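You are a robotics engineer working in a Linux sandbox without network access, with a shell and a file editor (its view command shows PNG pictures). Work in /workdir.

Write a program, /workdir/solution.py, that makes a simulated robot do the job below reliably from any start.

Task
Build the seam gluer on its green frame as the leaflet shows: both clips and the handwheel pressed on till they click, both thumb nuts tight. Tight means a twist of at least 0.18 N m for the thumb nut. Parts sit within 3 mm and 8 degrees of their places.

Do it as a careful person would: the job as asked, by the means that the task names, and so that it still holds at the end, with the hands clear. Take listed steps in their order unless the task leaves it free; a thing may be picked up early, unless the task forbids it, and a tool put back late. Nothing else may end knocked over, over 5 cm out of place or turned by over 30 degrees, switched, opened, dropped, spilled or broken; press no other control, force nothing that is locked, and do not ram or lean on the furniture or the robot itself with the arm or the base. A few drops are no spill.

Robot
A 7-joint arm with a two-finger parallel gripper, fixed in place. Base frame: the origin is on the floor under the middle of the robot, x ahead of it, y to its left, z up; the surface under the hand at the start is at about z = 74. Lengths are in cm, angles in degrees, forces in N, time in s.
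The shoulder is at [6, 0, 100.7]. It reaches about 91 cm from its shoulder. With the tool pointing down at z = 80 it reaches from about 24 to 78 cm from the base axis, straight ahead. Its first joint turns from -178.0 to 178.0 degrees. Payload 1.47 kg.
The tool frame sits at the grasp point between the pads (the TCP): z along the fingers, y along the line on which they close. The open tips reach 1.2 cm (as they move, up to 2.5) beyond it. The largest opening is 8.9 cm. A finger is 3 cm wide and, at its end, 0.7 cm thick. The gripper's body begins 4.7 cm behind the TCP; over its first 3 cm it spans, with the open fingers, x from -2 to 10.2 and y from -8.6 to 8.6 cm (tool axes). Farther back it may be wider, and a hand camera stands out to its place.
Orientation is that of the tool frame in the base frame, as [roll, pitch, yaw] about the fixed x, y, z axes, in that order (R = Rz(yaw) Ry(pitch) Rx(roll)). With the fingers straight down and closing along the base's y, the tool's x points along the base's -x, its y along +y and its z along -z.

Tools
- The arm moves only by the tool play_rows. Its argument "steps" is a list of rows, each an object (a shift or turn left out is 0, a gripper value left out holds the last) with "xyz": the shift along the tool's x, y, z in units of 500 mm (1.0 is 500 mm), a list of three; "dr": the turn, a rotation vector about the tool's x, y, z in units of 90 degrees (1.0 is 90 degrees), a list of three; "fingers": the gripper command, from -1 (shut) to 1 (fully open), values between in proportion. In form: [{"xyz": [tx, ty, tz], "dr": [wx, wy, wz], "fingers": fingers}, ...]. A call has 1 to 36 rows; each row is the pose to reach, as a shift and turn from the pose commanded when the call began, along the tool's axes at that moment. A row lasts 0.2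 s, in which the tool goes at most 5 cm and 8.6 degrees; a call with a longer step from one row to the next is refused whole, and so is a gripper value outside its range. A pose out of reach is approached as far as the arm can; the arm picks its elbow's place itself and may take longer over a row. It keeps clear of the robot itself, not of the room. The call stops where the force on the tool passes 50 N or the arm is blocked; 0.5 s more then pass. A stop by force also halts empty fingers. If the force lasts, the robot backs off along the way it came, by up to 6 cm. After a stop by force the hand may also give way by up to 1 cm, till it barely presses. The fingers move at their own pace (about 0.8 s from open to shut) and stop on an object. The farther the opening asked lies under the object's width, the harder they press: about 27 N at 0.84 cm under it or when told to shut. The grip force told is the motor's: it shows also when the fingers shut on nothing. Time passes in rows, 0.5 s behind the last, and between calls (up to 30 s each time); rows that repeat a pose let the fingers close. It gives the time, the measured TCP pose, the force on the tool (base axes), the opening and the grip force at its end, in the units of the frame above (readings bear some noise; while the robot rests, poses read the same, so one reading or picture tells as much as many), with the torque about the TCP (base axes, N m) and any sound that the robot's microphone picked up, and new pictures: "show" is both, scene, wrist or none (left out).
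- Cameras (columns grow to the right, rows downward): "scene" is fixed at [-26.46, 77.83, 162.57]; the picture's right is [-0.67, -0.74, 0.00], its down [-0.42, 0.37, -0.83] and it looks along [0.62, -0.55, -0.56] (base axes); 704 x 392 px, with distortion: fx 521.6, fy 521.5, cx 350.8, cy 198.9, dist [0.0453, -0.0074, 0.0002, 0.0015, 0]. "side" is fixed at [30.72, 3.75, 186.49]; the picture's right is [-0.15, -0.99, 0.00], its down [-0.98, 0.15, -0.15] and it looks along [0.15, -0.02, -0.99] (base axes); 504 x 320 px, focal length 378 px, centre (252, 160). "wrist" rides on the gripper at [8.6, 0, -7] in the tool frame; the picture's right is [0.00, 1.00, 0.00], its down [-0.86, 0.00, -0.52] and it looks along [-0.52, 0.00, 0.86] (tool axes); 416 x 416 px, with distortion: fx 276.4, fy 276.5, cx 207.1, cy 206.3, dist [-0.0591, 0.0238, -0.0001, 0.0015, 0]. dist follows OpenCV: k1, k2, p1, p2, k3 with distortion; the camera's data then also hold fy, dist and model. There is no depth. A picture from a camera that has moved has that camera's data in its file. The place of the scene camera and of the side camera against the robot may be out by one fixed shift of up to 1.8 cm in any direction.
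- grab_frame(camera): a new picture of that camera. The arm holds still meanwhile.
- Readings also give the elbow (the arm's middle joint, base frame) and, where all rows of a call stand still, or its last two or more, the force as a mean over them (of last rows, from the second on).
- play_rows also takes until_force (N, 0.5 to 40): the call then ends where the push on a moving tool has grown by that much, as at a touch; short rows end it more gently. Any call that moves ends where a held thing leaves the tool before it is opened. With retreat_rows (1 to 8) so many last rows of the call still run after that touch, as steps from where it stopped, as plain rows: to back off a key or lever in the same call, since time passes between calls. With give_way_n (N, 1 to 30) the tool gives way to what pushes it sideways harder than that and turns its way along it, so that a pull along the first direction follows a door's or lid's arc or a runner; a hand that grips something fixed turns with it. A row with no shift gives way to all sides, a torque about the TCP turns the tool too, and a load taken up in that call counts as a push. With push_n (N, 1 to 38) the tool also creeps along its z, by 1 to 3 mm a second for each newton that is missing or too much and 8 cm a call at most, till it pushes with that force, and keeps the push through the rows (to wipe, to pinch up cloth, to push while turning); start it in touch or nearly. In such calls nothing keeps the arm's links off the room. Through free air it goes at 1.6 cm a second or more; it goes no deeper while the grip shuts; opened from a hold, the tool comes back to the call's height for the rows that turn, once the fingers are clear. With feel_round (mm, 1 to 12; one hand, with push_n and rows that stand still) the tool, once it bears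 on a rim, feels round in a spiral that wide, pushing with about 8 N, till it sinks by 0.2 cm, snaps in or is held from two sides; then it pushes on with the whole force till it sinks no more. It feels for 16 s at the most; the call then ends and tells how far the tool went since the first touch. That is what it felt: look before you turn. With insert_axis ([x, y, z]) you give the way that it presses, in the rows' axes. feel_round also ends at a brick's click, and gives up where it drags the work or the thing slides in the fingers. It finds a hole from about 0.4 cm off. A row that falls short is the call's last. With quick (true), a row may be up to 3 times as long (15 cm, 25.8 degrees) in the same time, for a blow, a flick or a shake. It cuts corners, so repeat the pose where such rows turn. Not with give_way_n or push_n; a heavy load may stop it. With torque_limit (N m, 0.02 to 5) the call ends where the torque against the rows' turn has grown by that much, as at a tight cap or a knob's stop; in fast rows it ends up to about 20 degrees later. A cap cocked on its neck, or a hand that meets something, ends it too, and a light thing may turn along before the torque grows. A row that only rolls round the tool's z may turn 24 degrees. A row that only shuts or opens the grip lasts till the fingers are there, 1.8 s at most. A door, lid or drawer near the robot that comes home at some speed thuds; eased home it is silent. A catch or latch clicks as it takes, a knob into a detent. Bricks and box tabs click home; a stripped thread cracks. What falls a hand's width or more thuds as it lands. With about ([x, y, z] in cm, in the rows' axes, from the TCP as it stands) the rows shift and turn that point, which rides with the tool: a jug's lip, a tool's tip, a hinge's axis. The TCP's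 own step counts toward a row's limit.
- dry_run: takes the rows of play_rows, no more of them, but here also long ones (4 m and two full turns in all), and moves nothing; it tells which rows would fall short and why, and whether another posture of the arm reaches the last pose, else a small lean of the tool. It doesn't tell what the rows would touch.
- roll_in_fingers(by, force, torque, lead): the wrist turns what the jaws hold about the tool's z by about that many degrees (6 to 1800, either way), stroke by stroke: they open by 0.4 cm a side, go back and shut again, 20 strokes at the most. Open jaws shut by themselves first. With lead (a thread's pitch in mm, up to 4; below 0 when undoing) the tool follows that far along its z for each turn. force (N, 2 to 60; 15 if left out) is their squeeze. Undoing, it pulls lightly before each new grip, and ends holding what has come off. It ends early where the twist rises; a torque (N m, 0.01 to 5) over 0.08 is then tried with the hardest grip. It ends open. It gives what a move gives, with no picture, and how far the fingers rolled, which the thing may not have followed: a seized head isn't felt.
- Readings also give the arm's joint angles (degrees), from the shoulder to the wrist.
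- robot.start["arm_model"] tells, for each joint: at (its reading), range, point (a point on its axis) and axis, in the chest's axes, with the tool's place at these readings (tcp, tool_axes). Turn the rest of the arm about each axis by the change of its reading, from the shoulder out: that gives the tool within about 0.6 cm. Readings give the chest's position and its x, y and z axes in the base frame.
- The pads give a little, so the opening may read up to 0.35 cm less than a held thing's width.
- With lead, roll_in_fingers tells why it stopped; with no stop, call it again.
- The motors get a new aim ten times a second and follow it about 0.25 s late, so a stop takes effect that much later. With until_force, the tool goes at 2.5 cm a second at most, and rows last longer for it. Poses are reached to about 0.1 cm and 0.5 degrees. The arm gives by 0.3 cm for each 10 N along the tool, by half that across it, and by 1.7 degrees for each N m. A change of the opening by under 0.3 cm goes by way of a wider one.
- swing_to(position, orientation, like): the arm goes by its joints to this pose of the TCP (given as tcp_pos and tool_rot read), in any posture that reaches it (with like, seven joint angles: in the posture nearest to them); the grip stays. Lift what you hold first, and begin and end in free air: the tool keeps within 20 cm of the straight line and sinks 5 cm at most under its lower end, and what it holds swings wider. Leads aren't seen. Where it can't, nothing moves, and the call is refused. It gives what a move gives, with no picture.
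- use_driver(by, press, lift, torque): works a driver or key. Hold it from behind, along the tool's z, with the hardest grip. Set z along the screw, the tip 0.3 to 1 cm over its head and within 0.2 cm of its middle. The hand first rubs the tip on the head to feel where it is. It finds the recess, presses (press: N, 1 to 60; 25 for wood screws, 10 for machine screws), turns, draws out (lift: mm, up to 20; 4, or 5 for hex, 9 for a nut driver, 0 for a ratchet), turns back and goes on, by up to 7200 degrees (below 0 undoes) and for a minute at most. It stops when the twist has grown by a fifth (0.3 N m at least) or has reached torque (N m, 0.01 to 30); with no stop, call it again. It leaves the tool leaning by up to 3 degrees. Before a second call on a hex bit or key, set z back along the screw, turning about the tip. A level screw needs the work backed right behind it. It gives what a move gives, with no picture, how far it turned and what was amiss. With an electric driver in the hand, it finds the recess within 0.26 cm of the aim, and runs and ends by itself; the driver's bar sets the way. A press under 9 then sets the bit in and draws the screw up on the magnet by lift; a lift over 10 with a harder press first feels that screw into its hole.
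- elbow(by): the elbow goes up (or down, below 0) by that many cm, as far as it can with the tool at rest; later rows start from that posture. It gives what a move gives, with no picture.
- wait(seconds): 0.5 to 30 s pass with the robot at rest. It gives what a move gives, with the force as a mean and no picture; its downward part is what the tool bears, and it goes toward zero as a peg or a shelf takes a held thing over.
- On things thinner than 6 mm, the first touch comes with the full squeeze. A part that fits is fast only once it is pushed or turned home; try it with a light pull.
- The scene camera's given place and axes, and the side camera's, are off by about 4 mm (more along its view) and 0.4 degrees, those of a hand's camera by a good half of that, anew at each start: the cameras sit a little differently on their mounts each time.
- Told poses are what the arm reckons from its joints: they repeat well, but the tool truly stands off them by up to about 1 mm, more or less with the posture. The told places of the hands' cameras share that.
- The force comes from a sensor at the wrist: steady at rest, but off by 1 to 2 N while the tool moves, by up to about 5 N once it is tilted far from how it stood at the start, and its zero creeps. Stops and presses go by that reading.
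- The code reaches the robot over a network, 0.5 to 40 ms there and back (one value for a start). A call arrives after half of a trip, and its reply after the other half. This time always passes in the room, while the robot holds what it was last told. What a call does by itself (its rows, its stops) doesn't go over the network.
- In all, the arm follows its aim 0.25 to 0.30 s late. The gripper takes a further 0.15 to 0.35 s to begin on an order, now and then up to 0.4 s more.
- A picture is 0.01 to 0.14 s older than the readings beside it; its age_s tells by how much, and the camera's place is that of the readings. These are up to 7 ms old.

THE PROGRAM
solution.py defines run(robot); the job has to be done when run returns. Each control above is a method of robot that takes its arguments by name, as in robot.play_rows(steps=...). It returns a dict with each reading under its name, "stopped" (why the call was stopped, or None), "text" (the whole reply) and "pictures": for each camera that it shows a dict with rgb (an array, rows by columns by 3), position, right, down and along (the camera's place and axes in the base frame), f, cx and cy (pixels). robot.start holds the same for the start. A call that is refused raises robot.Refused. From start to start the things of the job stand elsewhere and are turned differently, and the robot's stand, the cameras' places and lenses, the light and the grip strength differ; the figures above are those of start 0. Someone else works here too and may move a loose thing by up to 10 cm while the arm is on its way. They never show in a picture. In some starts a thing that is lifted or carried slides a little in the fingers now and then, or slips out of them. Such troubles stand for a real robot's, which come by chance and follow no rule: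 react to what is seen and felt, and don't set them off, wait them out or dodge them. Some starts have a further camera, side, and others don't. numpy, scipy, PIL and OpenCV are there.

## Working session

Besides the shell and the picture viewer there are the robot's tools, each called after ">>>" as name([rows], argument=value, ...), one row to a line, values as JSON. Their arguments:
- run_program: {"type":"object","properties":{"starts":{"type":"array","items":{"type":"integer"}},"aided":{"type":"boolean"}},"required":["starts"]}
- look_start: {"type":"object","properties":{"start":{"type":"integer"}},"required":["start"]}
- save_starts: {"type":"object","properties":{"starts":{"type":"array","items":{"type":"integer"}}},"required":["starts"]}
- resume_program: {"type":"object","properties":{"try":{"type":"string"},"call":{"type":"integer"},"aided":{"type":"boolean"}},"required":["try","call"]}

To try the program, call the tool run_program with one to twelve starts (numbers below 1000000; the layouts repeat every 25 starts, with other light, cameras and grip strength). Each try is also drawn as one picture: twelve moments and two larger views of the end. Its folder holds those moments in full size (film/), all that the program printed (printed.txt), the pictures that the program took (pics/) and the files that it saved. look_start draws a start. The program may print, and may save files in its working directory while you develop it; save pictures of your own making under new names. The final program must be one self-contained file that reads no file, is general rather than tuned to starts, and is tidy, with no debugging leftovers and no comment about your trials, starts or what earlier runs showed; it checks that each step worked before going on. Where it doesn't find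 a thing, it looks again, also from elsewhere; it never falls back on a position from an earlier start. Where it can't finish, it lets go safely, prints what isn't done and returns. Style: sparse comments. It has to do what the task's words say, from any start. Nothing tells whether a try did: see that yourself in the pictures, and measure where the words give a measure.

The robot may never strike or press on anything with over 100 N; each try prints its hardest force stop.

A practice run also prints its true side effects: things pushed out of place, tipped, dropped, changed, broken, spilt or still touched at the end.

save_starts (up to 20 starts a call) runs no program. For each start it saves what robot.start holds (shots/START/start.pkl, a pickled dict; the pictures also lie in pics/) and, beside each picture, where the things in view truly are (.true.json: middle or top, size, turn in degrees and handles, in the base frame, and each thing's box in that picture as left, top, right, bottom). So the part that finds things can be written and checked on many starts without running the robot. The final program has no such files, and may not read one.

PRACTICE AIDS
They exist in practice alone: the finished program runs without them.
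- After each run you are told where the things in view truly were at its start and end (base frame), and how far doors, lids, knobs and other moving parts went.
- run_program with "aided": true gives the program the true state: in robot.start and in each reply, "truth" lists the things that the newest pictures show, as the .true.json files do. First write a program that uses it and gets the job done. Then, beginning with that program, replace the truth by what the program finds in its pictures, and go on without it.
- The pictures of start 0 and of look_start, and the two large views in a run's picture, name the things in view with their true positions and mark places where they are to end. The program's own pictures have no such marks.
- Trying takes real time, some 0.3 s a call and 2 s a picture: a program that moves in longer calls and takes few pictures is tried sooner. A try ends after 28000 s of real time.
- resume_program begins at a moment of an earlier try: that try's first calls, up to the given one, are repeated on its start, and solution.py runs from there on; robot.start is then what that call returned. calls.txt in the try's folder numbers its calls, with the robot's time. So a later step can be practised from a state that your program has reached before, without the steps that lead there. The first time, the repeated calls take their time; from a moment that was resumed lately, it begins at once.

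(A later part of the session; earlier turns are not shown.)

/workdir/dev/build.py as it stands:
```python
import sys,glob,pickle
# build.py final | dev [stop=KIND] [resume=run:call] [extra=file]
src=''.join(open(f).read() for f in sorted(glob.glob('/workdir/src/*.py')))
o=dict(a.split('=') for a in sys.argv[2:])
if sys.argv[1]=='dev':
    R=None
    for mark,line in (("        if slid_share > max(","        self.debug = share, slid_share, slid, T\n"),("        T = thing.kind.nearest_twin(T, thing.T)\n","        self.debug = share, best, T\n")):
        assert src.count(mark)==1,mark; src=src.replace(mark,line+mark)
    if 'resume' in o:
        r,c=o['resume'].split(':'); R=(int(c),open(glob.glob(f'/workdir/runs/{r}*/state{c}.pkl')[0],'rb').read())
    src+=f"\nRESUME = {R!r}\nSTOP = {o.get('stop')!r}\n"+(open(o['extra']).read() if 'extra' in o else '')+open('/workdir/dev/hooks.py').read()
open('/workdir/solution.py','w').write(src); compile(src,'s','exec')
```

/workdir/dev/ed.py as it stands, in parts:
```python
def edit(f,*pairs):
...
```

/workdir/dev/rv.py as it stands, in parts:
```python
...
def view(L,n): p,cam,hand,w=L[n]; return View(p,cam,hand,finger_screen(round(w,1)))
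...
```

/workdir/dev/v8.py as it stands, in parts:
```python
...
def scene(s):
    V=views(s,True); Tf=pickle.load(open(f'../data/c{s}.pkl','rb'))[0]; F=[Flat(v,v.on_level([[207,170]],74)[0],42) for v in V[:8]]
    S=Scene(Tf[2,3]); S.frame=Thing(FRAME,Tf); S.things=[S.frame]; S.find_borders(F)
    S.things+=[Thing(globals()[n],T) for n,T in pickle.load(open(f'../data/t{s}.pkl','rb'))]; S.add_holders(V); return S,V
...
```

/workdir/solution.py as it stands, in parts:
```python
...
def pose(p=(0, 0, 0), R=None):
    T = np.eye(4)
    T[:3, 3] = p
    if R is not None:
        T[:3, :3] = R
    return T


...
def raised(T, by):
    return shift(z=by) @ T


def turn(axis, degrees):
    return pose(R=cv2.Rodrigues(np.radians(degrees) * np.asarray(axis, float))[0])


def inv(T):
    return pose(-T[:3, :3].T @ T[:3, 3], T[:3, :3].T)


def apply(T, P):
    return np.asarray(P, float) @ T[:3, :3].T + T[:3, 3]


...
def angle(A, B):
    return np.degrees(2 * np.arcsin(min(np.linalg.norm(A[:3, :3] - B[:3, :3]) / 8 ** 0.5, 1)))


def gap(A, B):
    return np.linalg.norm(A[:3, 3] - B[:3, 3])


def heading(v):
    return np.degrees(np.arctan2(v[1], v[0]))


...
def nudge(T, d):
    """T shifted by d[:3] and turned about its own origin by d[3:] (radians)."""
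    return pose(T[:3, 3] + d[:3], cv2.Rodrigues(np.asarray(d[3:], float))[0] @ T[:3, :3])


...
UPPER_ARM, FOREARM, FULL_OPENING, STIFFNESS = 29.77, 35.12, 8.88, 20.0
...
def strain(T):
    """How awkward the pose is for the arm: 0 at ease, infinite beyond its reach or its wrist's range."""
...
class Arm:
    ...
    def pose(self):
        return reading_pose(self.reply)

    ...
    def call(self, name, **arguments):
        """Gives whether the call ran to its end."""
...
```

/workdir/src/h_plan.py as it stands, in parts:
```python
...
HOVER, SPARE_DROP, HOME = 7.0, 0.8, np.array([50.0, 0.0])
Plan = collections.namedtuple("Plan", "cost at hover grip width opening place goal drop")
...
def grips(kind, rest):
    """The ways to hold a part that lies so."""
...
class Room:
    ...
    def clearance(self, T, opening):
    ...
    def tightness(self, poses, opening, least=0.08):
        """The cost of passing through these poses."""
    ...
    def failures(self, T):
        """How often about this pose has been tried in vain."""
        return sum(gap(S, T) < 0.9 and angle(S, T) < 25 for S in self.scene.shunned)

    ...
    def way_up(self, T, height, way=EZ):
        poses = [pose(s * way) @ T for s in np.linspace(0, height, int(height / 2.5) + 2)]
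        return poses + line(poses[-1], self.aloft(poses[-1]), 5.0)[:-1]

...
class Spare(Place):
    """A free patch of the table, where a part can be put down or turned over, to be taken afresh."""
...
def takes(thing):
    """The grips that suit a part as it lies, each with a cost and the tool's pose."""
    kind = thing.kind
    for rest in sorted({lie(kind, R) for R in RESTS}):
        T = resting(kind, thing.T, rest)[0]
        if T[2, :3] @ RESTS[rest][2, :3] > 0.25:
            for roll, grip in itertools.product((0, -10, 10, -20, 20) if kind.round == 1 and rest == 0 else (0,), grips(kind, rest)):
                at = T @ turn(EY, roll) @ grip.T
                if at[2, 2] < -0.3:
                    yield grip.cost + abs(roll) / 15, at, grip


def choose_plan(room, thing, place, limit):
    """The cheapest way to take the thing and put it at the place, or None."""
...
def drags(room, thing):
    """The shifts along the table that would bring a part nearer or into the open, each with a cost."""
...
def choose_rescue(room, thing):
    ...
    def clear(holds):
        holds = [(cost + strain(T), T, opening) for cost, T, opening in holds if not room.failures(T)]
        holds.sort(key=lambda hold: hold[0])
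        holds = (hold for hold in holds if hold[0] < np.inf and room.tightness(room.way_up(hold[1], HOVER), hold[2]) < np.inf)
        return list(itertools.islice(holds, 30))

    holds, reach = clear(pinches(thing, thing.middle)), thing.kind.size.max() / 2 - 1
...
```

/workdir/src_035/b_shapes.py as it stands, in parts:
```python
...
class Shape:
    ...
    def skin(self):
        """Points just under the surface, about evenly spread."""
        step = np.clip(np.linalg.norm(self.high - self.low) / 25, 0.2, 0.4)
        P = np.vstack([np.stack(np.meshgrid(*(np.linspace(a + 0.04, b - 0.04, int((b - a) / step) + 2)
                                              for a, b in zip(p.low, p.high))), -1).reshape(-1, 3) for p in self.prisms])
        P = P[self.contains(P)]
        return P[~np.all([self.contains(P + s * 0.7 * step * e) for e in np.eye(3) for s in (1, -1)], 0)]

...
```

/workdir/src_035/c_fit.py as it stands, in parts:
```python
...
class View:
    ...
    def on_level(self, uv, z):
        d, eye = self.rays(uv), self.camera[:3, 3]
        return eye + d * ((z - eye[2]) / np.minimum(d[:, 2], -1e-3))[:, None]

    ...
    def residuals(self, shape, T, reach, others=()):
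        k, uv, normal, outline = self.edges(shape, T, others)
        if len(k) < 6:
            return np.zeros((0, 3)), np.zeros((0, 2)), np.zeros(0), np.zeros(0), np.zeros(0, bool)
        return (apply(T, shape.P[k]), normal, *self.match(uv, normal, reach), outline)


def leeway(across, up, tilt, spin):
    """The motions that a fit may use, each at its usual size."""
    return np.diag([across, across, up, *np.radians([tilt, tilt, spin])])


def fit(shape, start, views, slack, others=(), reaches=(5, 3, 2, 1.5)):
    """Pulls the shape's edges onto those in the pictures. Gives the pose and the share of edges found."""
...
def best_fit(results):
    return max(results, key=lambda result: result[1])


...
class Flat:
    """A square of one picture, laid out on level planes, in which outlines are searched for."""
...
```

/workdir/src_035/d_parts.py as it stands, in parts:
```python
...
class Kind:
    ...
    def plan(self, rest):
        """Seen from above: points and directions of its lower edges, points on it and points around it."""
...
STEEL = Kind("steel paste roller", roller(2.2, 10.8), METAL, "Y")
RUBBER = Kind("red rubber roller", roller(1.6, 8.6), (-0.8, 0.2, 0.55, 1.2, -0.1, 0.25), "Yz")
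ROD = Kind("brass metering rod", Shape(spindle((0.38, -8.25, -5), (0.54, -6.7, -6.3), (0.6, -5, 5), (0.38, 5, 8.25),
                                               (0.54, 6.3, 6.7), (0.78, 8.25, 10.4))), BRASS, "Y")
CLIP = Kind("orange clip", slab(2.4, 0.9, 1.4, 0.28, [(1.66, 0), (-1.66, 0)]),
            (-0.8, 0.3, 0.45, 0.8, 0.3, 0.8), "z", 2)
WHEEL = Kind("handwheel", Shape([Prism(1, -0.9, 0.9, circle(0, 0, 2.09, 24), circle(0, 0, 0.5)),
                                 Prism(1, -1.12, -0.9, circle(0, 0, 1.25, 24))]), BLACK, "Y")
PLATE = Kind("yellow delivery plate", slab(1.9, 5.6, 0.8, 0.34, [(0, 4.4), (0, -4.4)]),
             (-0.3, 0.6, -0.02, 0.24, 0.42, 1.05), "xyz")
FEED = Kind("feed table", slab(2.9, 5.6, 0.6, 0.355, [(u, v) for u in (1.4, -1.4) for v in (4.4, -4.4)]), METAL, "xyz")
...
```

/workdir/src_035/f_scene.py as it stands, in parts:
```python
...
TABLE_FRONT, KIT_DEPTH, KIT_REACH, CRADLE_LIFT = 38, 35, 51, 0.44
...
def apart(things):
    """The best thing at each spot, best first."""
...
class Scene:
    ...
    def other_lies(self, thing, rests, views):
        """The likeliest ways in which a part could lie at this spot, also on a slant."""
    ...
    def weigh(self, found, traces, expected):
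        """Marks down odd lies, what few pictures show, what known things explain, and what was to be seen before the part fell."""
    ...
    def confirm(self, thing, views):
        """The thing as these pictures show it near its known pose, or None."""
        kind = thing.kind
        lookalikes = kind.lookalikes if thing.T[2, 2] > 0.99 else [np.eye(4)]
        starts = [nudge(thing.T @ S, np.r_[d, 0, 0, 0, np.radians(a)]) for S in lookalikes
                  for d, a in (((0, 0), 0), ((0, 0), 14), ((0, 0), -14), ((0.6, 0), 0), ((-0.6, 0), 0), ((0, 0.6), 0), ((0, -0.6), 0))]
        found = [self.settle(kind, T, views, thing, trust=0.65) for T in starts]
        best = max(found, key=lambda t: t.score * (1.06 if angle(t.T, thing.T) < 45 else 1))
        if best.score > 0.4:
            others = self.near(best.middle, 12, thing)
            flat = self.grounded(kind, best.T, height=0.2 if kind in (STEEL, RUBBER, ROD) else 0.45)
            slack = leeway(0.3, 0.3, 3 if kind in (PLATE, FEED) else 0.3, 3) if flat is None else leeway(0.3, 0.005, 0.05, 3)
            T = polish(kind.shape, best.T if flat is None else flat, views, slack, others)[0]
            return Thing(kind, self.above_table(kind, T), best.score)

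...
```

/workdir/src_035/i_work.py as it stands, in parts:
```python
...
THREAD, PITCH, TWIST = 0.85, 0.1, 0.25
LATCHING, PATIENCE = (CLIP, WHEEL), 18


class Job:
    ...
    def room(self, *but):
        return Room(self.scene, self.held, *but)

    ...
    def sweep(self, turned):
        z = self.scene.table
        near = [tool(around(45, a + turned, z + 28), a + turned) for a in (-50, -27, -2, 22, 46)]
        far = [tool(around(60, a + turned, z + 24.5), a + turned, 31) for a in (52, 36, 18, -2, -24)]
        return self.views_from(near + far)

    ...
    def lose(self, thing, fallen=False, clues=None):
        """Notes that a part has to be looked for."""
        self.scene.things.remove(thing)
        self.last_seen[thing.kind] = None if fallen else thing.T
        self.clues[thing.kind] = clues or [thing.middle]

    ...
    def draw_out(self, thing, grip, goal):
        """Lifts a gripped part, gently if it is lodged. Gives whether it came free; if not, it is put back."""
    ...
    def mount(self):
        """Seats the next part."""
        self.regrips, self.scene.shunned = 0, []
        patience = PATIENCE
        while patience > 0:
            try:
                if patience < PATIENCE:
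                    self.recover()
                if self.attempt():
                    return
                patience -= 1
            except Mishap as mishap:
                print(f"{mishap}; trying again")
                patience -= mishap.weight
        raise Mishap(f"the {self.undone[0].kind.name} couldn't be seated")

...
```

```bash
cd /workdir; grep -v "look$" runs/037_start4/log.txt | cut -c1-230 | grep -v "play [0-9]*  -> .* w8.89" | head -120
```

```text
== MOUNT ROD (2.78, 0.0, 6.6) after call 141 real 292 robot 0
  LOOK FOR ROD
  stray [3.98 1.33 3.82] r[-8.7 -0.  -5.7] 0.65 T-E [0.   0.16 0.03]; [ 3.85 -0.02  4.03] r[  0.    2.8 172.4] 0.33 T-E [ 0.39  3.63 -0.38];
  stray [3.99 1.33 3.86] r[-8.7 -0.  -5.6] 0.63 T-E [-0.01  0.16 -0.01];
  plan ROD at [61.11  5.54 77.61] NONE
  confirm 0.74 moved [ 0.   -0.01  0.01] 0.1 T-E [-0.01  0.18 -0.03]
  plan ROD at [61.11  5.52 77.63] NONE
  DRAG ROD
  rescue [ 4.88 10.81  4.55] yaw 90.0 tilt [-15.   0.] open 2.5 by None
   #162 t513 play 7  -> [ 4.84 10.87 11.56] yaw 90.0 tilt [-14.7  -0.1] F[ 0.   0.2 -0.1] w2.50 q[  7  14 -24  63 -58] 
   #163 t516 play 13 {'until_force': 6} -> [ 4.9  10.78  5.59] yaw 90.0 tilt [-15.    0.1] F[0.1 0.  0.2] w2.50 q[  8  13 -26  57 -55] 
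   #164 t518 play 6 {'until_force': 5} -> [ 4.9  10.81  4.57] yaw 90.0 tilt [-15.    0.1] F[-0.1  0.2  0. ] w2.50 q[  8  13 -27  56 -54] 
   #165 t519 play 2  -> [ 4.87 10.81  4.57] yaw 89.4 tilt [-14.9   0.2] F[-1.1 -0.1  0. ] w1.76 q[  8  13 -27  56 -54] 
   #166 t522 play 18 {'until_force': 14, 'give_way_n': 4} -> [ 4.9  10.5   8.14] yaw 89.2 tilt [-15.3   0.4] F[-1.9 -0.7  2.3] w1.64 q[  8  13 -25  60 -56] stopped in row 12: '
   #167 t524 play 10 {'until_force': 6} -> [ 4.9  10.89  4.62] yaw 89.4 tilt [-15.3   0.2] F[-2.6 -0.3  4.6] w1.72 q[  9  12 -27  56 -54] 
   #168 t526 play 2  -> [ 4.89 10.9   4.61] yaw 89.4 tilt [-15.3   0.1] F[ 0.  -0.3  0. ] w2.54 q[  9  12 -27  56 -54] 
   #169 t528 play 5  -> [ 4.83 10.84 11.28] yaw 90.0 tilt [-14.9   0.2] F[-0.6 -0.6 -0.5] w2.54 q[  8  14 -24  63 -58] 
   #170 t530 play 7  -> [ 4.9  10.86 19.36] yaw 89.9 tilt [-14.8   0.1] F[-0.2 -0.1 -0.6] w2.54 q[  8  15 -21  74 -61] 
  LOOK FOR ROD
  stray [3.99 1.38 2.83] r[-3.4  0.  -5.3] 0.70 T-E [-0.01  0.2   0.02]; [3.89 0.21 2.9 ] r[  0.    0.1 173.4] 0.37 T-E [ 0.33  3.51 -0.12];
  stray [3.99 1.39 2.86] r[-3.6  0.  -5.5] 0.68 T-E [-0.01  0.2  -0.01]; [ 3.81 -0.56  2.97] r[  0.    2.4 173.9] 0.38 ;
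  plan ROD at [61.11  5.6  76.71] NONE
  confirm 0.75 moved [ 0.    0.01 -0.08] 0.2 T-E [-0.01  0.19  0.07]
  plan ROD at [61.11  5.61 76.63] NONE
  DRAG ROD
  rescue [ 5.14 10.87  4.31] yaw 60.0 tilt [-13.    7.5] open 3.1 by None
   #191 t624 play 6  -> [ 5.18 10.86 11.29] yaw 59.8 tilt [-12.9   7.7] F[ 0.2 -0.3 -0.3] w3.08 q[  9  12 -17  73 -34] 
   #192 t627 play 12 {'until_force': 6} -> [ 5.15 10.88  5.33] yaw 59.8 tilt [-12.9   7.7] F[ 0.1 -0.3 -0.1] w3.08 q[  9  11 -19  66 -32] 
   #193 t628 play 6 {'until_force': 5} -> [ 5.13 10.9   4.26] yaw 59.8 tilt [-12.8   7.7] F[ 0.  -0.3 -0.2] w3.08 q[ 10  11 -19  64 -32] 
   #194 t630 play 2  -> [ 5.1  10.95  4.25] yaw 61.1 tilt [-13.    7.4] F[-0.5  0.5 -0.1] w2.26 q[  9  11 -19  64 -32] 
   #195 t633 play 18 {'until_force': 14, 'give_way_n': 4} -> [ 5.21 10.66 10.05] yaw 59.9 tilt [-13.    6.4] F[ 0.  -0.4 -0.5] w0.00 q[  9  11 -18  69 -33] stopped in row 16: the held thing left the tool; the commanded pose is now
  MISHAP the brass metering rod slipped
   #196 t636 play 8  -> [ 4.98 10.67 19.39] yaw 59.9 tilt [-13.    6.5] F[-0.2 -0.1 -0.5] w0.00 q[  9  12 -16  81 -36] 
  LOOK FOR ROD
  stray [3.99 1.38 3.66] r[  0.  -24.7 172.5] 0.49 T-E [0.21 2.3  0.62];
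  stray [3.98 1.4  3.68] r[15.8  0.  -5.6] 0.67 T-E [0.   0.23 0.01]; [3.93 0.8  3.53] r[  0.   -1.8 171.7] 0.22 T-E [0.31 2.92 0.47];
  AUDIT
  plan ROD at [61.1   5.57 77.89] cost 2.3 pick [ 5.14 12.51  7.2 ] yaw -91.5 tilt [-51.8   7.9] w1.57 G[-0.   11.71  0.36] put [ 2.78 11.71  6.96] yaw -90.1 tilt [-68.    0.1] drop 0.0 direct
   #211 t700 play 34  -> [ 5.87 12.39 14.2 ] yaw -91.7 tilt [-51.8   7.8] F[ 0.  -0.7  0.1] w5.50 q[ 40 -20 -25 102 119] 
  confirm 0.64 moved [ 0.04 -0.02 -0.07] 0.3 T-E [-0.04  0.25  0.08]
  plan ROD at [61.14  5.55 77.82] cost 2.6 pick [ 5.14 12.5   7.11] yaw -91.5 tilt [-52.    7.6] w1.57 G[-0.   11.71  0.36] put [ 2.78 11.71  6.96] yaw -90.1 tilt [-68.    0.1] drop 0.0 direct
   #213 t703 play 1  -> [ 5.88 12.42 14.1 ] yaw -91.6 tilt [-51.9   7.8] F[ 0.2 -0.5 -0.1] w3.08 q[ 40 -20 -25 102 119] 
   #214 t706 play 13 {'until_force': 6} -> [ 5.2  12.5   8.03] yaw -91.5 tilt [-51.9   7.7] F[ 0.2 -0.4  0.1] w3.08 q[ 40 -19 -24  96 123] 
   #215 t708 play 5 {'until_force': 5} -> [ 5.16 12.46  7.06] yaw -91.6 tilt [-51.9   7.8] F[ 0.2 -0.1 -0.1] w3.08 q[ 40 -19 -24  95 124] 
   #216 t709 play 2  -> [ 5.15 12.46  7.06] yaw -91.6 tilt [-51.9   7.8] F[-0.4  0.1 -0.1] w1.60 q[ 40 -19 -24  95 124] 
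   #217 t714 play 18 {'until_force': 14, 'give_way_n': 4} -> [ 5.47 12.24 14.08] yaw -92.4 tilt [-50.6   6.1] F[ 0.1 -0.4 -1.9] w1.56 q[ 42 -20 -25  97 121] 
   #218 t718 play 19  -> [ 2.17 11.26 15.87] yaw -91.5 tilt [-60.   -0.9] F[-0.2  1.9 -1.3] w0.00 q[ 46 -17 -37  94 131] stopped in row 19: the held thing left the tool; the commanded pose is now the measured one
  MISHAP a move fell short (stopped in row 19: the held thing left the tool; the commanded pose is now the measured one)
   #219 t719 play 4  -> [ 2.14 11.04 19.38] yaw -91.5 tilt [-60.1  -0.7] F[ 0.5 -0.5  0. ] w0.00 q[ 47 -18 -38  97 129] 
  LOOK FOR ROD
  stray [ 6.22 -0.26  3.67] r[  -4.8   17.9 -146.1] 0.53 T-E [-0.1   0.19 -0.13]; [5.79 0.38 3.86] r[ 0.6  0.2 39.7] 0.39 T-E [ 1.58 -2.15 -0.59];
  stray [ 6.15 -0.22  3.55] r[  -5.5   20.3 -146.8] 0.63 T-E [-0.    0.15  0.02]; [ 5.7  -0.34  1.98] r[ 0.3  0.1 36. ] 0.34 T-E [ 1.62 -1.48  1.3 ];
  AUDIT
  plan ROD at [63.7   2.05 77.18] cost 6.9 pick [ 6.38 -0.61  5.96] yaw -58.1 tilt [2.4 1.2] w1.21 G[-0.   -0.21  2.44] put [ 2.78 -0.21  9.04] yaw 89.9 tilt [13. -0.] drop 1.2 direct
   #234 t788 play 22  -> [ 6.33 -0.63 12.91] yaw -58.3 tilt [2.4 1.2] F[ 0.1 -0.4 -0.4] w5.50 q[ 8 -7  7 57 56] 
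  confirm 0.65 moved [-0.1   0.02  0.04] 0.3 T-E [ 0.09  0.13 -0.02]
  plan ROD at [63.61  2.07 77.22] cost 7.0 pick [ 6.33 -0.66  5.85] yaw -58.1 tilt [8.6 5. ] w1.21 G[-0.   -0.1   2.31] put [ 2.78 -0.1   8.91] yaw 89.9 tilt [ 6. -0.] drop 1.2 direct
   #236 t796 play 1  -> [ 6.25 -0.7  12.77] yaw -58.1 tilt [8.5 5.1] F[ 0.1 -0.3 -0.7] w2.69 q[ 4 -5 12 63 51] 
   #237 t799 play 12 {'until_force': 6} -> [ 6.27 -0.69  6.79] yaw -58.1 tilt [8.5 5.1] F[-0.1 -0.4 -0.2] w2.69 q[ 4 -5 13 56 50] 
   #238 t800 play 5 {'until_force': 5} -> [ 6.32 -0.69  5.8 ] yaw -58.1 tilt [8.5 5.1] F[ 0.1 -0.5 -0.2] w2.69 q[ 3 -5 14 55 49] 
   #239 t802 play 2  -> [ 6.32 -0.69  5.81] yaw -58.1 tilt [8.5 5.1] F[ 0.1 -0.5 -0.2] w1.33 q[ 3 -5 14 55 49] 
   #240 t806 play 18 {'until_force': 14, 'give_way_n': 4} -> [ 6.27 -0.65 12.83] yaw -58.1 tilt [8.5 5.1] F[ 0.  -0.3 -2.2] w1.33 q[ 4 -5 12 64 51] 
   #241 t811 play 23  -> [ 2.78 -0.11 16.29] yaw 89.7 tilt [ 5.8 -0.2] F[ 0.7 -0.5 -2. ] w1.33 q[ -9  11   3  56 -90] 
  held 0.29 slid [-0.1   0.13  0.67] 15.9 | firm [-0.25  0.14 -0.03] | loose 0.60 [-0.1   0.13  0.67] 15.9 T-E [-0.08  0.19  0.04]
   #243 t813 play 3  -> [ 2.74 -0.82 16.54] yaw 90.1 tilt [22.2 -0.2] F[ 0.8 -0.1 -1.7] w1.33 q[ -18   13   21   59 -106] 
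  held 0.27 slid [-0.19  0.05  0.31] 18.4 | firm [-0.11 -0.01 -0.05] | loose 0.62 [-0.19  0.05  0.31] 18.4 T-E [-0.12  0.15 -0.16]
  MISHAP the brass metering rod has slid too far
   #245 t815 play 3  -> [ 2.63 -0.83 19.48] yaw 90.3 tilt [22.1 -0.1] F[ 0.  -0.3 -1.6] w1.33 q[ -18   13   21   63 -105] 
   #246 t819 play 19  -> [-24.47 -26.04  13.53] yaw 29.8 tilt [ 18.7 -32.9] F[-0.2 -0.2 -1.5] w1.29 q[ -19  -41   38   46 -117] 
   #247 t827 play 36 {'until_force': 4} -> [-24.44 -26.01   4.7 ] yaw 29.9 tilt [ 18.7 -32.8] F[ 0.2 -0.7 -1.1] w1.29 q[ -13  -45   66   46 -144] 
   #248 t829 play 6 {'until_force': 4} -> [-24.53 -26.03   3.28] yaw 30.0 tilt [ 18.8 -32.8] F[-0.2 -0.6  0.3] w1.29 q[ -13  -44   70   48 -148] stopped in row 6: '
   #249 t830 play 2  -> [-24.53 -26.03   3.27] yaw 30.0 tilt [ 18.8 -32.8] F[-0.3 -0.6 -0.1] w1.83 q[ -13  -44   70   48 -148] 
   #250 t832 play 5  -> [-24.53 -25.99  10.26] yaw 30.0 tilt [ 18.8 -32.8] F[-0.2 -0.3 -0.5] w1.83 q[ -15  -44   47   44 -126] 
  LOOK FOR ROD
  stray [-23.14 -25.35   0.76] r[  0.2  -0.1 -60.1] 0.70 T-E [0.05 0.11 0.03];
  stray [-23.12 -25.35   0.77] r[  0.3  -0.2 -60.1] 0.66 T-E [0.03 0.12 0.01];
  plan ROD at [ 34.77 -21.62  74.69] cost 5.6 pick [-23.13 -25.36   2.92] yaw 29.8 tilt [ 0.2 -0.3] w1.21 G[0.   0.   2.16] put [ 2.78 -0.    8.76] yaw 89.9 tilt [-0. -0.] drop 1.3 direct
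   #265 t872 play 5  -> [-23.21 -25.35   9.82] yaw 29.8 tilt [ 0.1 -0. ] F[ 0.2 -0.8 -0.6] w5.50 q[-28 -11  -2  38 -66] 
  confirm 0.67 moved [-0.04 -0.03  0.01] 0.3 T-E [0.07 0.14 0.  ]
  plan ROD at [ 34.73 -21.64  74.7 ] cost 5.6 pick [-23.16 -25.38   2.94] yaw 29.7 tilt [ 0. -0.] w1.21 G[0.   0.   2.16] put [ 2.78 -0.    8.76] yaw 89.9 tilt [-0. -0.] drop 1.3 direct
   #267 t878 play 1  -> [-23.16 -25.37  10.01] yaw 30.0 tilt [ 0.  -0.2] F[ 0.1 -0.2 -0.6] w2.69 q[-28 -11  -3  39 -67] 
   #268 t881 play 13 {'until_force': 6} -> [-23.14 -25.38   3.94] yaw 30.0 tilt [ 0.1 -0.1] F[ 0.2 -0.3 -0.1] w2.69 q[-27 -11   1  26 -69] 
   #269 t882 play 6 {'until_force': 5} -> [-23.14 -25.36   2.9 ] yaw 30.0 tilt [ 0.1 -0.1] F[ 0.2 -0.5 -0.2] w2.69 q[-27 -11   2  24 -70] 
   #270 t884 play 2  -> [-23.14 -25.36   2.9 ] yaw 29.5 tilt [ 0.  -0.1] F[ 0.2 -0.3 -0.3] w1.29 q[-27 -11   2  24 -70] 
   #271 t885 play 5  -> [-23.16 -25.42  10.  ] yaw 29.4 tilt [-0.  -0.1] F[ 0.  -0.2 -1.8] w1.29 q[-28 -11  -3  39 -66] 
   #272 t889 play 14  -> [ 2.72  0.08 16.08] yaw 89.7 tilt [ 0.3 -0. ] F[-0.1 -0.6 -2.1] w1.29 q[ -6  10  -3  56 -84] 
  held 0.55 slid [0.02 0.01 0.  ] 0.3 | firm [0.04 0.02 0.  ] | loose 0.55 [0.04 0.02 0.01] 0.1 T-E [-0.09  0.22 -0.  ]
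   #274 t890 play 1  -> [ 2.72  0.04 16.1 ] yaw 90.1 tilt [0.2 0. ] F[ 0.1 -0.1 -2. ] w1.29 q[ -6  10  -3  56 -84] 
  aim -> tool [2.77 0.01 8.71] yaw 89.9 tilt [ 0.1 -0. ] drop 1.3
   #275 t896 play 25 {'until_force': 7} -> [2.76 0.01 9.93] yaw 90.1 tilt [0.2 0. ] F[ 0.1 -0.3 -1.7] w1.29 q[ -6  10  -5  48 -84] 
   #276 t897 play 2  -> [ 2.8  -0.   10.02] yaw 90.1 tilt [ 0.2 -0.1] F[ 1.3 -0.2  1.4] w1.83 q[ -6  10  -5  48 -84] 
   #277 t898 play 5  -> [ 2.8   0.02 16.94] yaw 90.1 tilt [ 0.2 -0.1] F[ 0.  -0.7 -0.6] w1.83 q[ -6  10  -3  58 -84] 
  inspect ok 0.64 free 0.64 [ 0.08 -0.02  0.01] 0.0 T-E [0.01 0.17 0.08]
== MOUNT TALL (0.0, -7.42, 5.83) after call 278 real 906 robot 367
END real 613s robot 367 cpu 233
```

```bash
cd /workdir/dev; python - <<'E'
from ed import edit
edit('h_plan.py',('''                    yield grip.cost + abs(roll) / 15, at, grip
''','''                    lever = np.linalg.norm((apply(at, [0, 0, 2]) - thing.middle)[:2])
                    yield grip.cost + abs(roll) / 15 + max(lever - 4, 0), at, grip
'''))
E
python build.py final; cd ..; python -m pyflakes solution.py 2>&1 | head; python -m pycodestyle --version; python -m black --version; awk '{ if (length($0)>120) n++ } END {print n, NR}' solution.py; awk 'length($0)>120 {print FILENAME":"FNR": "length($0)}' src/*.py | wc -l; awk 'length($0)>120 {print FILENAME":"FNR": "$0}' src/*.py
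```

```text
python3.13: No module named pyflakes
39 2067
39
src/b_shapes.py:102:                                               for a, b in zip(p.low, p.high))), -1).reshape(-1, 3) for p in self.prisms])
src/c_fit.py:92:             votes = np.take_along_axis(g ** 2 / (g ** 2 + 10.0 ** 2), np.round(2 * (normal @ shifts - s[0])).astype(int), 1)
src/c_fit.py:139:     steps = [np.zeros(6)] + [s * d / np.linalg.norm(d[:3]) for d in slack.T if np.linalg.norm(d[:3]) > 0.1 for s in (0.2, -0.2)]
src/c_fit.py:163:             P, normal, offset, weight, _ = view.residuals(*((fingers, np.eye(4), 2) if i is None else (shape, T, reach)))
src/d_parts.py:71:             twins = [U @ turn(np.eye(3)[self.round], heading((R[a, a] + R[b, b], R[b, a] - R[a, b]))) for U, R in zip(twins, turns)]
src/e_hand.py:15:     boxes = [((-x, min(s * h, s * (h + t)), z0), (x, max(s * h, s * (h + t)), z1)) for x, t, z0, z1 in sided for s in (1, -1)]
src/f_scene.py:51:         lifts = {PLATE: (0, 0.7, 1.4), FEED: (0, 0.7, 1.4), STEEL: (1.2,), RUBBER: (1.8,), ROD: (2.6,), WHEEL: (CRADLE_LIFT,)}
src/f_scene.py:97:         return apart(self.weigh(sum((self.other_lies(t, rests, views) for t in found[:3]), []), traces, expected) + found)
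src/f_scene.py:172:         """Marks down odd lies, what few pictures show, what known things explain, and what was to be seen before the part fell."""
src/f_scene.py:208:             (0, (0, 0, 0)), (0.7, (0, 0, 0)), (1.5, (0, 0, 0)), (2.5, (0, 0, 0)), (1, (10, 0, 0)), (1, (-10, 0, 0)), (1, (0, 15, 0)), (1, (0, -15, 0)))]
src/f_scene.py:209:         T, best = best_fit(fit(shape, guess, views, leeway(0.3, 0.5, 6, 3), others, (9, 5, 3, 2, 1.5)) for guess in guesses)
src/f_scene.py:216:         P = apply(self.frame.T, np.mgrid[3 - KIT_DEPTH:KIT_DEPTH:3, 3 - KIT_REACH:KIT_REACH + 1:3, 1:2].reshape(3, -1).T)
src/f_scene.py:257:                   for d, a in (((0, 0), 0), ((0, 0), 14), ((0, 0), -14), ((0.6, 0), 0), ((-0.6, 0), 0), ((0, 0.6), 0), ((0, -0.6), 0))]
src/f_scene.py:263:             slack = leeway(0.3, 0.3, 3 if kind in (PLATE, FEED) else 0.3, 3) if flat is None else leeway(0.3, 0.005, 0.05, 3)
src/f_scene.py:301:         """Long straight edges at table level round the frame: the pale feet of leaning boards behind it, walls beside it."""
src/f_scene.py:310:                 lined = ndimage.binary_closing((edge > 0.35) & ((step > 0.12) | (yaw != 0)), np.ones((1, 7 if yaw else 3)))
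src/f_scene.py:325:         """For points of the table: how clear an edge of that heading runs there, their brightness, and whether they are seen."""
src/h_plan.py:180:         ways = [way for a in (0, 20, -20, 40, -40, 60, -60) if (way := turn(at[:3, 1], a)[:3, :3] @ up) @ at[:3, 2] < -0.4]
src/h_plan.py:182:         return sorted(((150 * snag + 1 - way[2], way) for snag, way in zip(snags, ways) if way[2] > 0.2), key=lambda w: w[0])[:3]
src/h_plan.py:197:         k = bisect.bisect(drops, 0, key=lambda d: min(room.clearance(raised(at, d), width + w) for w in (0.45, 0)) > 0.08)
src/h_plan.py:228:         return thing.kind is self.kind and angle(T, self.T) < 12 and np.linalg.norm(off[:2]) < 0.4 and off[2] < self.lead - 1
src/h_plan.py:247:         worth = np.minimum(free, 10 + np.linalg.norm(kind.size) / 3) - 0.02 * np.linalg.norm(spots - thing.middle, axis=1)
src/h_plan.py:272:             for roll, grip in itertools.product((0, -10, 10, -20, 20) if kind.round == 1 and rest == 0 else (0,), grips(kind, rest)):
src/h_plan.py:295:                 limit, best = total, Plan(total, at, pose(HOVER * way) @ at, grip.T, grip.width, opening, place, goal, drop)
src/h_plan.py:331:     """Poses of the shut fingertips on top of a part, best on its far side lest it tip, each with a cost and the opening."""
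src/h_plan.py:336:     for k, lean, side, roll in itertools.product(range(4), (0, 15, 25, 33, 40, 45, 50), range(-50, 51, 10), range(0, 360, 30)):
src/h_plan.py:344:     """For a part that has no proper grip: the tool's pose, the opening, and the shift to drag it by or None to lift it."""
src/h_plan.py:348:         holds = (hold for hold in holds if hold[0] < np.inf and room.tightness(room.way_up(hold[1], HOVER), hold[2]) < np.inf)
src/h_plan.py:359:     for (cost, by), (more, T, opening) in sorted(itertools.product(drags(room, thing), holds), key=lambda w: w[0][0] + w[1][0]):
src/i_work.py:44:         self.arm.call("swing_to", position=[*HOME.tolist(), height], orientation=[180, 0, 0], like=[0, 0, 0, 97, 0, 88, 0])
src/i_work.py:73:         return [Flat(v, v.on_level([[v.c[0], 0.8 * v.c[1]]], self.scene.table)[0], min(42, 1.25 * (v.camera[2, 3] - self.scene.table)))
src/i_work.py:87:         poses = [T for T in poses if -31 < (inv(scene.frame.T) @ T)[1, 3] < 42 and room.tightness([T], FULL_OPENING, 1.5) < np.inf]
src/i_work.py:177:         return direct or choose_plan(room, thing, Spare(room, thing), 99.0) or wanted and choose_plan(room, thing, place, 25.0)
src/i_work.py:199:         """Gets a part that can't be taken to a better spot: pinched anyhow, or drawn with the fingertips on top of it."""
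src/i_work.py:233:             if -0.45 < arm.width - plan.width < 0.25 and self.draw_out(thing, plan.grip @ inv(plan.at) @ arm.pose, plan.hover):
src/i_work.py:266:             (0, 0, 0), (0, 0.5, 0), (0.6, 0, 0), (-0.6, 0, 0), (0, 0, 14), (0, 0, -14), (0, 1, 0), (0, 0, 30), (0, 0, -30))]
src/i_work.py:272:             self.grip = inv(nudge(T, np.r_[(start - T)[:3, 3] * (0.5 if gap(start, T) < 0.2 else 0), 0, 0, 0])) @ view.hand
src/i_work.py:371:             self.lose(thing, True, [np.r_[(here + back * s)[:2], self.scene.table + 9.5] for s in (steps[1:] + steps[:-1]) / 2])
src/i_work.py:458:         """Takes a part to its seat, or to where it can be taken better or is out of the way. Gives whether it is seated."""
python3.13: No module named pycodestyle
python3.13: No module named black
```

```bash
cd /workdir/dev; cp ../solution.py /tmp/before.py; python - <<'E'
from ed import edit
edit('b_shapes.py',('''        P = np.vstack([np.stack(np.meshgrid(*(np.linspace(a + 0.04, b - 0.04, int((b - a) / step) + 2)
                                              for a, b in zip(p.low, p.high))), -1).reshape(-1, 3) for p in self.prisms])
''','''        P = np.vstack([np.stack(np.meshgrid(*(np.linspace(a + 0.04, b - 0.04, int((b - a) / step) + 2)
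                                              for a, b in zip(p.low, p.high))), -1).reshape(-1, 3)
                       for p in self.prisms])
'''))
edit('c_fit.py',('''            votes = np.take_along_axis(g ** 2 / (g ** 2 + 10.0 ** 2), np.round(2 * (normal @ shifts - s[0])).astype(int), 1)
''','''            cells = np.round(2 * (normal @ shifts - s[0])).astype(int)
            votes = np.take_along_axis(g ** 2 / (g ** 2 + 10.0 ** 2), cells, 1)
'''),('''    steps = [np.zeros(6)] + [s * d / np.linalg.norm(d[:3]) for d in slack.T if np.linalg.norm(d[:3]) > 0.1 for s in (0.2, -0.2)]
''','''    shifts = [d / np.linalg.norm(d[:3]) for d in slack.T if np.linalg.norm(d[:3]) > 0.1]
    steps = [np.zeros(6)] + [s * d for d in shifts for s in (0.2, -0.2)]
'''),('''            P, normal, offset, weight, _ = view.residuals(*((fingers, np.eye(4), 2) if i is None else (shape, T, reach)))
''','''            shown = (fingers, np.eye(4), 2) if i is None else (shape, T, reach)
            P, normal, offset, weight, _ = view.residuals(*shown)
'''))
edit('d_parts.py',('''            twins = [U @ turn(np.eye(3)[self.round], heading((R[a, a] + R[b, b], R[b, a] - R[a, b]))) for U, R in zip(twins, turns)]
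''','''            twins = [U @ turn(np.eye(3)[self.round], heading((R[a, a] + R[b, b], R[b, a] - R[a, b])))
                     for U, R in zip(twins, turns)]
'''))
edit('e_hand.py',('''    boxes = [((-x, min(s * h, s * (h + t)), z0), (x, max(s * h, s * (h + t)), z1)) for x, t, z0, z1 in sided for s in (1, -1)]
''','''    boxes = [((-x, min(s * h, s * (h + t)), z0), (x, max(s * h, s * (h + t)), z1))
             for x, t, z0, z1 in sided for s in (1, -1)]
'''))
edit('f_scene.py',('''        lifts = {PLATE: (0, 0.7, 1.4), FEED: (0, 0.7, 1.4), STEEL: (1.2,), RUBBER: (1.8,), ROD: (2.6,), WHEEL: (CRADLE_LIFT,)}
''','''        lifts = {PLATE: (0, 0.7, 1.4), FEED: (0, 0.7, 1.4), WHEEL: (CRADLE_LIFT,),
                 STEEL: (1.2,), RUBBER: (1.8,), ROD: (2.6,)}
'''),('''        return apart(self.weigh(sum((self.other_lies(t, rests, views) for t in found[:3]), []), traces, expected) + found)
''','''        variants = [variant for thing in found[:3] for variant in self.other_lies(thing, rests, views)]
        return apart(self.weigh(variants, traces, expected) + found)
'''),('''"""Marks down odd lies, what few pictures show, what known things explain, and what was to be seen before the part fell."""''',
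'''"""Marks down odd lies, what few pictures show, what known things explain, and what was there before a fall."""'''),
('''            (0, (0, 0, 0)), (0.7, (0, 0, 0)), (1.5, (0, 0, 0)), (2.5, (0, 0, 0)), (1, (10, 0, 0)), (1, (-10, 0, 0)), (1, (0, 15, 0)), (1, (0, -15, 0)))]
        T, best = best_fit(fit(shape, guess, views, leeway(0.3, 0.5, 6, 3), others, (9, 5, 3, 2, 1.5)) for guess in guesses)
''','''            (0, (0, 0, 0)), (0.7, (0, 0, 0)), (1.5, (0, 0, 0)), (2.5, (0, 0, 0)),
            (1, (10, 0, 0)), (1, (-10, 0, 0)), (1, (0, 15, 0)), (1, (0, -15, 0)))]
        slack = leeway(0.3, 0.5, 6, 3)
        T, best = best_fit(fit(shape, guess, views, slack, others, (9, 5, 3, 2, 1.5)) for guess in guesses)
'''),('''        P = apply(self.frame.T, np.mgrid[3 - KIT_DEPTH:KIT_DEPTH:3, 3 - KIT_REACH:KIT_REACH + 1:3, 1:2].reshape(3, -1).T)
''','''        grid = np.mgrid[3 - KIT_DEPTH:KIT_DEPTH:3, 3 - KIT_REACH:KIT_REACH + 1:3, 1:2]
        P = apply(self.frame.T, grid.reshape(3, -1).T)
'''),('''        starts = [nudge(thing.T @ S, np.r_[d, 0, 0, 0, np.radians(a)]) for S in lookalikes
                  for d, a in (((0, 0), 0), ((0, 0), 14), ((0, 0), -14), ((0.6, 0), 0), ((-0.6, 0), 0), ((0, 0.6), 0), ((0, -0.6), 0))]
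''','''        starts = [nudge(thing.T @ S, np.r_[x, y, 0, 0, 0, np.radians(a)]) for S in lookalikes for x, y, a in (
            (0, 0, 0), (0, 0, 14), (0, 0, -14), (0.6, 0, 0), (-0.6, 0, 0), (0, 0.6, 0), (0, -0.6, 0))]
'''),('''            slack = leeway(0.3, 0.3, 3 if kind in (PLATE, FEED) else 0.3, 3) if flat is None else leeway(0.3, 0.005, 0.05, 3)
''','''            tilt = 3 if kind in (PLATE, FEED) else 0.3
            slack = leeway(0.3, 0.3, tilt, 3) if flat is None else leeway(0.3, 0.005, 0.05, 3)
'''),('''"""Long straight edges at table level round the frame: the pale feet of leaning boards behind it, walls beside it."""''',
'''"""Long straight edges at table level: the pale feet of leaning boards behind the frame, walls beside it."""'''),
('''                lined = ndimage.binary_closing((edge > 0.35) & ((step > 0.12) | (yaw != 0)), np.ones((1, 7 if yaw else 3)))
''','''                lined = (edge > 0.35) & ((step > 0.12) | (yaw != 0))
                lined = ndimage.binary_closing(lined, np.ones((1, 7 if yaw else 3)))
'''),('''"""For points of the table: how clear an edge of that heading runs there, their brightness, and whether they are seen."""''',
'''"""For each point of the table: how clear an edge runs that way, its brightness, and whether it is seen."""'''))
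edit('h_plan.py',('''        ways = [way for a in (0, 20, -20, 40, -40, 60, -60) if (way := turn(at[:3, 1], a)[:3, :3] @ up) @ at[:3, 2] < -0.4]
''','''        ways = [turn(at[:3, 1], a)[:3, :3] @ up for a in (0, 20, -20, 40, -40, 60, -60)]
        ways = [way for way in ways if way @ at[:3, 2] < -0.4 and way[2] > 0.2]
'''),('''        return sorted(((150 * snag + 1 - way[2], way) for snag, way in zip(snags, ways) if way[2] > 0.2), key=lambda w: w[0])[:3]
''','''        return sorted(((150 * snag + 1 - way[2], way) for snag, way in zip(snags, ways)), key=lambda w: w[0])[:3]
'''),('''        k = bisect.bisect(drops, 0, key=lambda d: min(room.clearance(raised(at, d), width + w) for w in (0.45, 0)) > 0.08)
''','''        k = bisect.bisect(drops, 0, key=lambda d: all(room.clearance(raised(at, d), opening) > 0.08
                                                      for opening in (width + 0.45, width)))
'''),('''        return thing.kind is self.kind and angle(T, self.T) < 12 and np.linalg.norm(off[:2]) < 0.4 and off[2] < self.lead - 1
''','''        in_line = angle(T, self.T) < 12 and np.linalg.norm(off[:2]) < 0.4
        return thing.kind is self.kind and in_line and off[2] < self.lead - 1
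'''),('''        worth = np.minimum(free, 10 + np.linalg.norm(kind.size) / 3) - 0.02 * np.linalg.norm(spots - thing.middle, axis=1)
''','''        ample = 10 + np.linalg.norm(kind.size) / 3
        worth = np.minimum(free, ample) - 0.02 * np.linalg.norm(spots - thing.middle, axis=1)
'''),('''            for roll, grip in itertools.product((0, -10, 10, -20, 20) if kind.round == 1 and rest == 0 else (0,), grips(kind, rest)):
''','''            rolls = (0, -10, 10, -20, 20) if kind.round == 1 and rest == 0 else (0,)
            for roll, grip in itertools.product(rolls, grips(kind, rest)):
'''),('''                limit, best = total, Plan(total, at, pose(HOVER * way) @ at, grip.T, grip.width, opening, place, goal, drop)
''','''                limit, hover = total, pose(HOVER * way) @ at
                best = Plan(total, at, hover, grip.T, grip.width, opening, place, goal, drop)
'''),('''"""Poses of the shut fingertips on top of a part, best on its far side lest it tip, each with a cost and the opening."""''',
'''"""Like pinches, but with the shut fingertips on top of the part, best on its far side lest it tip."""'''),
('''    for k, lean, side, roll in itertools.product(range(4), (0, 15, 25, 33, 40, 45, 50), range(-50, 51, 10), range(0, 360, 30)):
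''','''    leans, sides, rolls = (0, 15, 25, 33, 40, 45, 50), range(-50, 51, 10), range(0, 360, 30)
    for k, lean, side, roll in itertools.product(range(4), leans, sides, rolls):
'''),('''"""For a part that has no proper grip: the tool's pose, the opening, and the shift to drag it by or None to lift it."""''',
'''"""For a part with no proper grip: the tool's pose, the opening, and the shift to drag it by (None: lift it)."""'''),
('''        holds = [(cost + strain(T), T, opening) for cost, T, opening in holds if not room.failures(T)]
        holds.sort(key=lambda hold: hold[0])
        holds = (hold for hold in holds if hold[0] < np.inf and room.tightness(room.way_up(hold[1], HOVER), hold[2]) < np.inf)
''','''        holds = [(cost + strain(T), T, opening) for cost, T, opening in holds if not room.failures(T)]
        holds.sort(key=lambda hold: hold[0])
        holds = ((cost, T, opening) for cost, T, opening in holds
                 if cost < np.inf and room.tightness(room.way_up(T, HOVER), opening) < np.inf)
'''),('''    for (cost, by), (more, T, opening) in sorted(itertools.product(drags(room, thing), holds), key=lambda w: w[0][0] + w[1][0]):
''','''    pairs = sorted(itertools.product(drags(room, thing), holds), key=lambda pair: pair[0][0] + pair[1][0])
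    for (cost, by), (more, T, opening) in pairs:
'''))
edit('i_work.py',('''        self.arm.call("swing_to", position=[*HOME.tolist(), height], orientation=[180, 0, 0], like=[0, 0, 0, 97, 0, 88, 0])
''','''        self.arm.call("swing_to", position=[*HOME.tolist(), height], orientation=[180, 0, 0], like=EASY_POSTURE)
'''),('''LATCHING, PATIENCE = (CLIP, WHEEL), 18
''','''LATCHING, PATIENCE = (CLIP, WHEEL), 18
EASY_POSTURE = [0, 0, 0, 97, 0, 88, 0]
'''),('''        return [Flat(v, v.on_level([[v.c[0], 0.8 * v.c[1]]], self.scene.table)[0], min(42, 1.25 * (v.camera[2, 3] - self.scene.table)))
                for v in views]
''','''        z = self.scene.table
        return [Flat(v, v.on_level([v.c * [1, 0.8]], z)[0], min(42, 1.25 * (v.camera[2, 3] - z))) for v in views]
'''),('''        poses = [T for T in poses if -31 < (inv(scene.frame.T) @ T)[1, 3] < 42 and room.tightness([T], FULL_OPENING, 1.5) < np.inf]
''','''        poses = [T for T in poses
                 if -31 < (inv(scene.frame.T) @ T)[1, 3] < 42 and room.tightness([T], FULL_OPENING, 1.5) < np.inf]
'''),('''        return direct or choose_plan(room, thing, Spare(room, thing), 99.0) or wanted and choose_plan(room, thing, place, 25.0)
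''','''        return (direct or choose_plan(room, thing, Spare(room, thing), 99.0)
                or wanted and choose_plan(room, thing, place, 25.0))
'''),('''"""Gets a part that can't be taken to a better spot: pinched anyhow, or drawn with the fingertips on top of it."""''',
'''"""Gets a part that can't be taken to a better spot: pinched anyhow, or drawn along under the fingertips."""'''),
('''            if -0.45 < arm.width - plan.width < 0.25 and self.draw_out(thing, plan.grip @ inv(plan.at) @ arm.pose, plan.hover):
''','''            grip = plan.grip @ inv(plan.at) @ arm.pose
            if -0.45 < arm.width - plan.width < 0.25 and self.draw_out(thing, grip, plan.hover):
'''),('''            (0, 0, 0), (0, 0.5, 0), (0.6, 0, 0), (-0.6, 0, 0), (0, 0, 14), (0, 0, -14), (0, 1, 0), (0, 0, 30), (0, 0, -30))]
''','''            (0, 0, 0), (0, 0.5, 0), (0.6, 0, 0), (-0.6, 0, 0), (0, 0, 14), (0, 0, -14),
            (0, 1, 0), (0, 0, 30), (0, 0, -30))]
'''),('''            self.grip = inv(nudge(T, np.r_[(start - T)[:3, 3] * (0.5 if gap(start, T) < 0.2 else 0), 0, 0, 0])) @ view.hand
''','''            doubt = 0.5 if gap(start, T) < 0.2 else 0
            self.grip = inv(pose(doubt * (start - T)[:3, 3]) @ T) @ view.hand
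'''),('''            self.lose(thing, True, [np.r_[(here + back * s)[:2], self.scene.table + 9.5] for s in (steps[1:] + steps[:-1]) / 2])
''','''            clues = [np.r_[(here + back * s)[:2], self.scene.table + 9.5] for s in (steps[1:] + steps[:-1]) / 2]
            self.lose(thing, True, clues)
'''),('''"""Takes a part to its seat, or to where it can be taken better or is out of the way. Gives whether it is seated."""''',
'''"""Takes a part to its seat, or aside for a better grip or to clear the frame. Gives whether it is seated."""'''))
import glob,re
for k,f in enumerate(sorted(glob.glob('/workdir/src/*.py'))):
    s=open(f).read().strip('\n')+'\n'
    open(f,'w').write(('\n\n' if k else '')+s)
E
python build.py final; cd ..; awk 'length($0)>120 {print FILENAME":"FNR": "$0}' src/*.py; python - <<'E'
import ast,re,collections
s=open('/workdir/solution.py').read(); t=ast.parse(s)
print('blank runs', len(re.findall(r'\n\n\n\n',s)))
names=collections.Counter(re.findall(r'[A-Za-z_]\w*',s))
for n in ast.walk(t):
    if isinstance(n,(ast.FunctionDef,ast.ClassDef)) and names[n.name]<2: print('unused def',n.name)
    if isinstance(n,(ast.Import,ast.ImportFrom)):
        for a in n.names:
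            if names[a.asname or a.name]<2: print('unused import',a.name)
    if isinstance(n,ast.FunctionDef):
        st={x.id for x in ast.walk(n) if isinstance(x,ast.Name) and isinstance(x.ctx,ast.Store)}|{a.arg for a in n.args.args}
        ld={x.id for x in ast.walk(n) if isinstance(x,ast.Name) and isinstance(x.ctx,ast.Load)}
        if st-ld-{'_','self'}: print('unused in',n.name,st-ld)
attrs=collections.defaultdict(set)
for n in ast.walk(t):
    if isinstance(n,ast.Attribute): attrs[n.attr].add(type(n.ctx).__name__)
print([a for a,c in attrs.items() if c=={'Store'}])
for n in t.body:
    if isinstance(n,ast.Assign):
        for x in ast.walk(n.targets[0]):
            if isinstance(x,ast.Name) and names[x.id]<2: print('unused const',x.id)
import builtins,symtable
top=symtable.symtable(s,'s','exec'); G={x.get_name() for x in top.get_symbols()}|set(dir(builtins))
def walk(tb):
    for x in tb.get_symbols():
        if x.is_global() and x.get_name() not in G: print('undefined',tb.get_name(),x.get_name())
    for c in tb.get_children(): walk(c)
walk(top)
E
grep -n "#" solution.py; grep -n -i "start\b" solution.py | grep '"""'; grep -n "open(\|pickle\|time\." solution.py
```

```text
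blank runs 0
[]
18:# ---------------------------------------------------------------- poses
81:# ---------------------------------------------------------------- shapes
214:# ---------------------------------------------------------------- pictures and edge matching
506:# ---------------------------------------------------------------- the kit
658:# ---------------------------------------------------------------- the hand
700:# ---------------------------------------------------------------- what lies where
1045:# ---------------------------------------------------------------- the arm
1198:# ---------------------------------------------------------------- choosing a grip
1571:# ---------------------------------------------------------------- the job
1573:# The leaflet's steps: the part, its seats in the frame's axes, the height where it first meets anything,
1574:# and how far above its seat it may be let go where the fingers have no room.
1603:    # Moving and looking
1740:    # Taking
1851:    # Putting
1950:    # Finishing
```

```bash
cd /workdir/dev; python - <<'E'
from ed import edit
edit('i_work.py',('''    except Mishap as mishap:
        print(f"Stopped: {mishap}. Not done:"''','''    except Exception as error:
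        print(f"Stopped: {error}. Not done:"'''))
E
python build.py final; cd ..; tail -15 solution.py; rm -rf src_038; cp -r src src_038; OMP_NUM_THREADS=1 python -c "
import solution as s
print(len(s.grips(s.ROD,0)))"; rm -rf __pycache__
```

```text
            self.mount()
            self.mind_latches()


def run(robot):
    job = Job(robot)
    try:
        job.build()
    except Exception as error:
        print(f"Stopped: {error}. Not done:", ", ".join(seat.kind.name for seat in job.undone) or "everything")
    try:
        job.recover()
        job.arm.rise(max(job.scene.table + 27 - job.arm.aim[2, 3], 0))
    except Mishap as mishap:
        print(f"The hand couldn't be drawn back: {mishap}")
307
```

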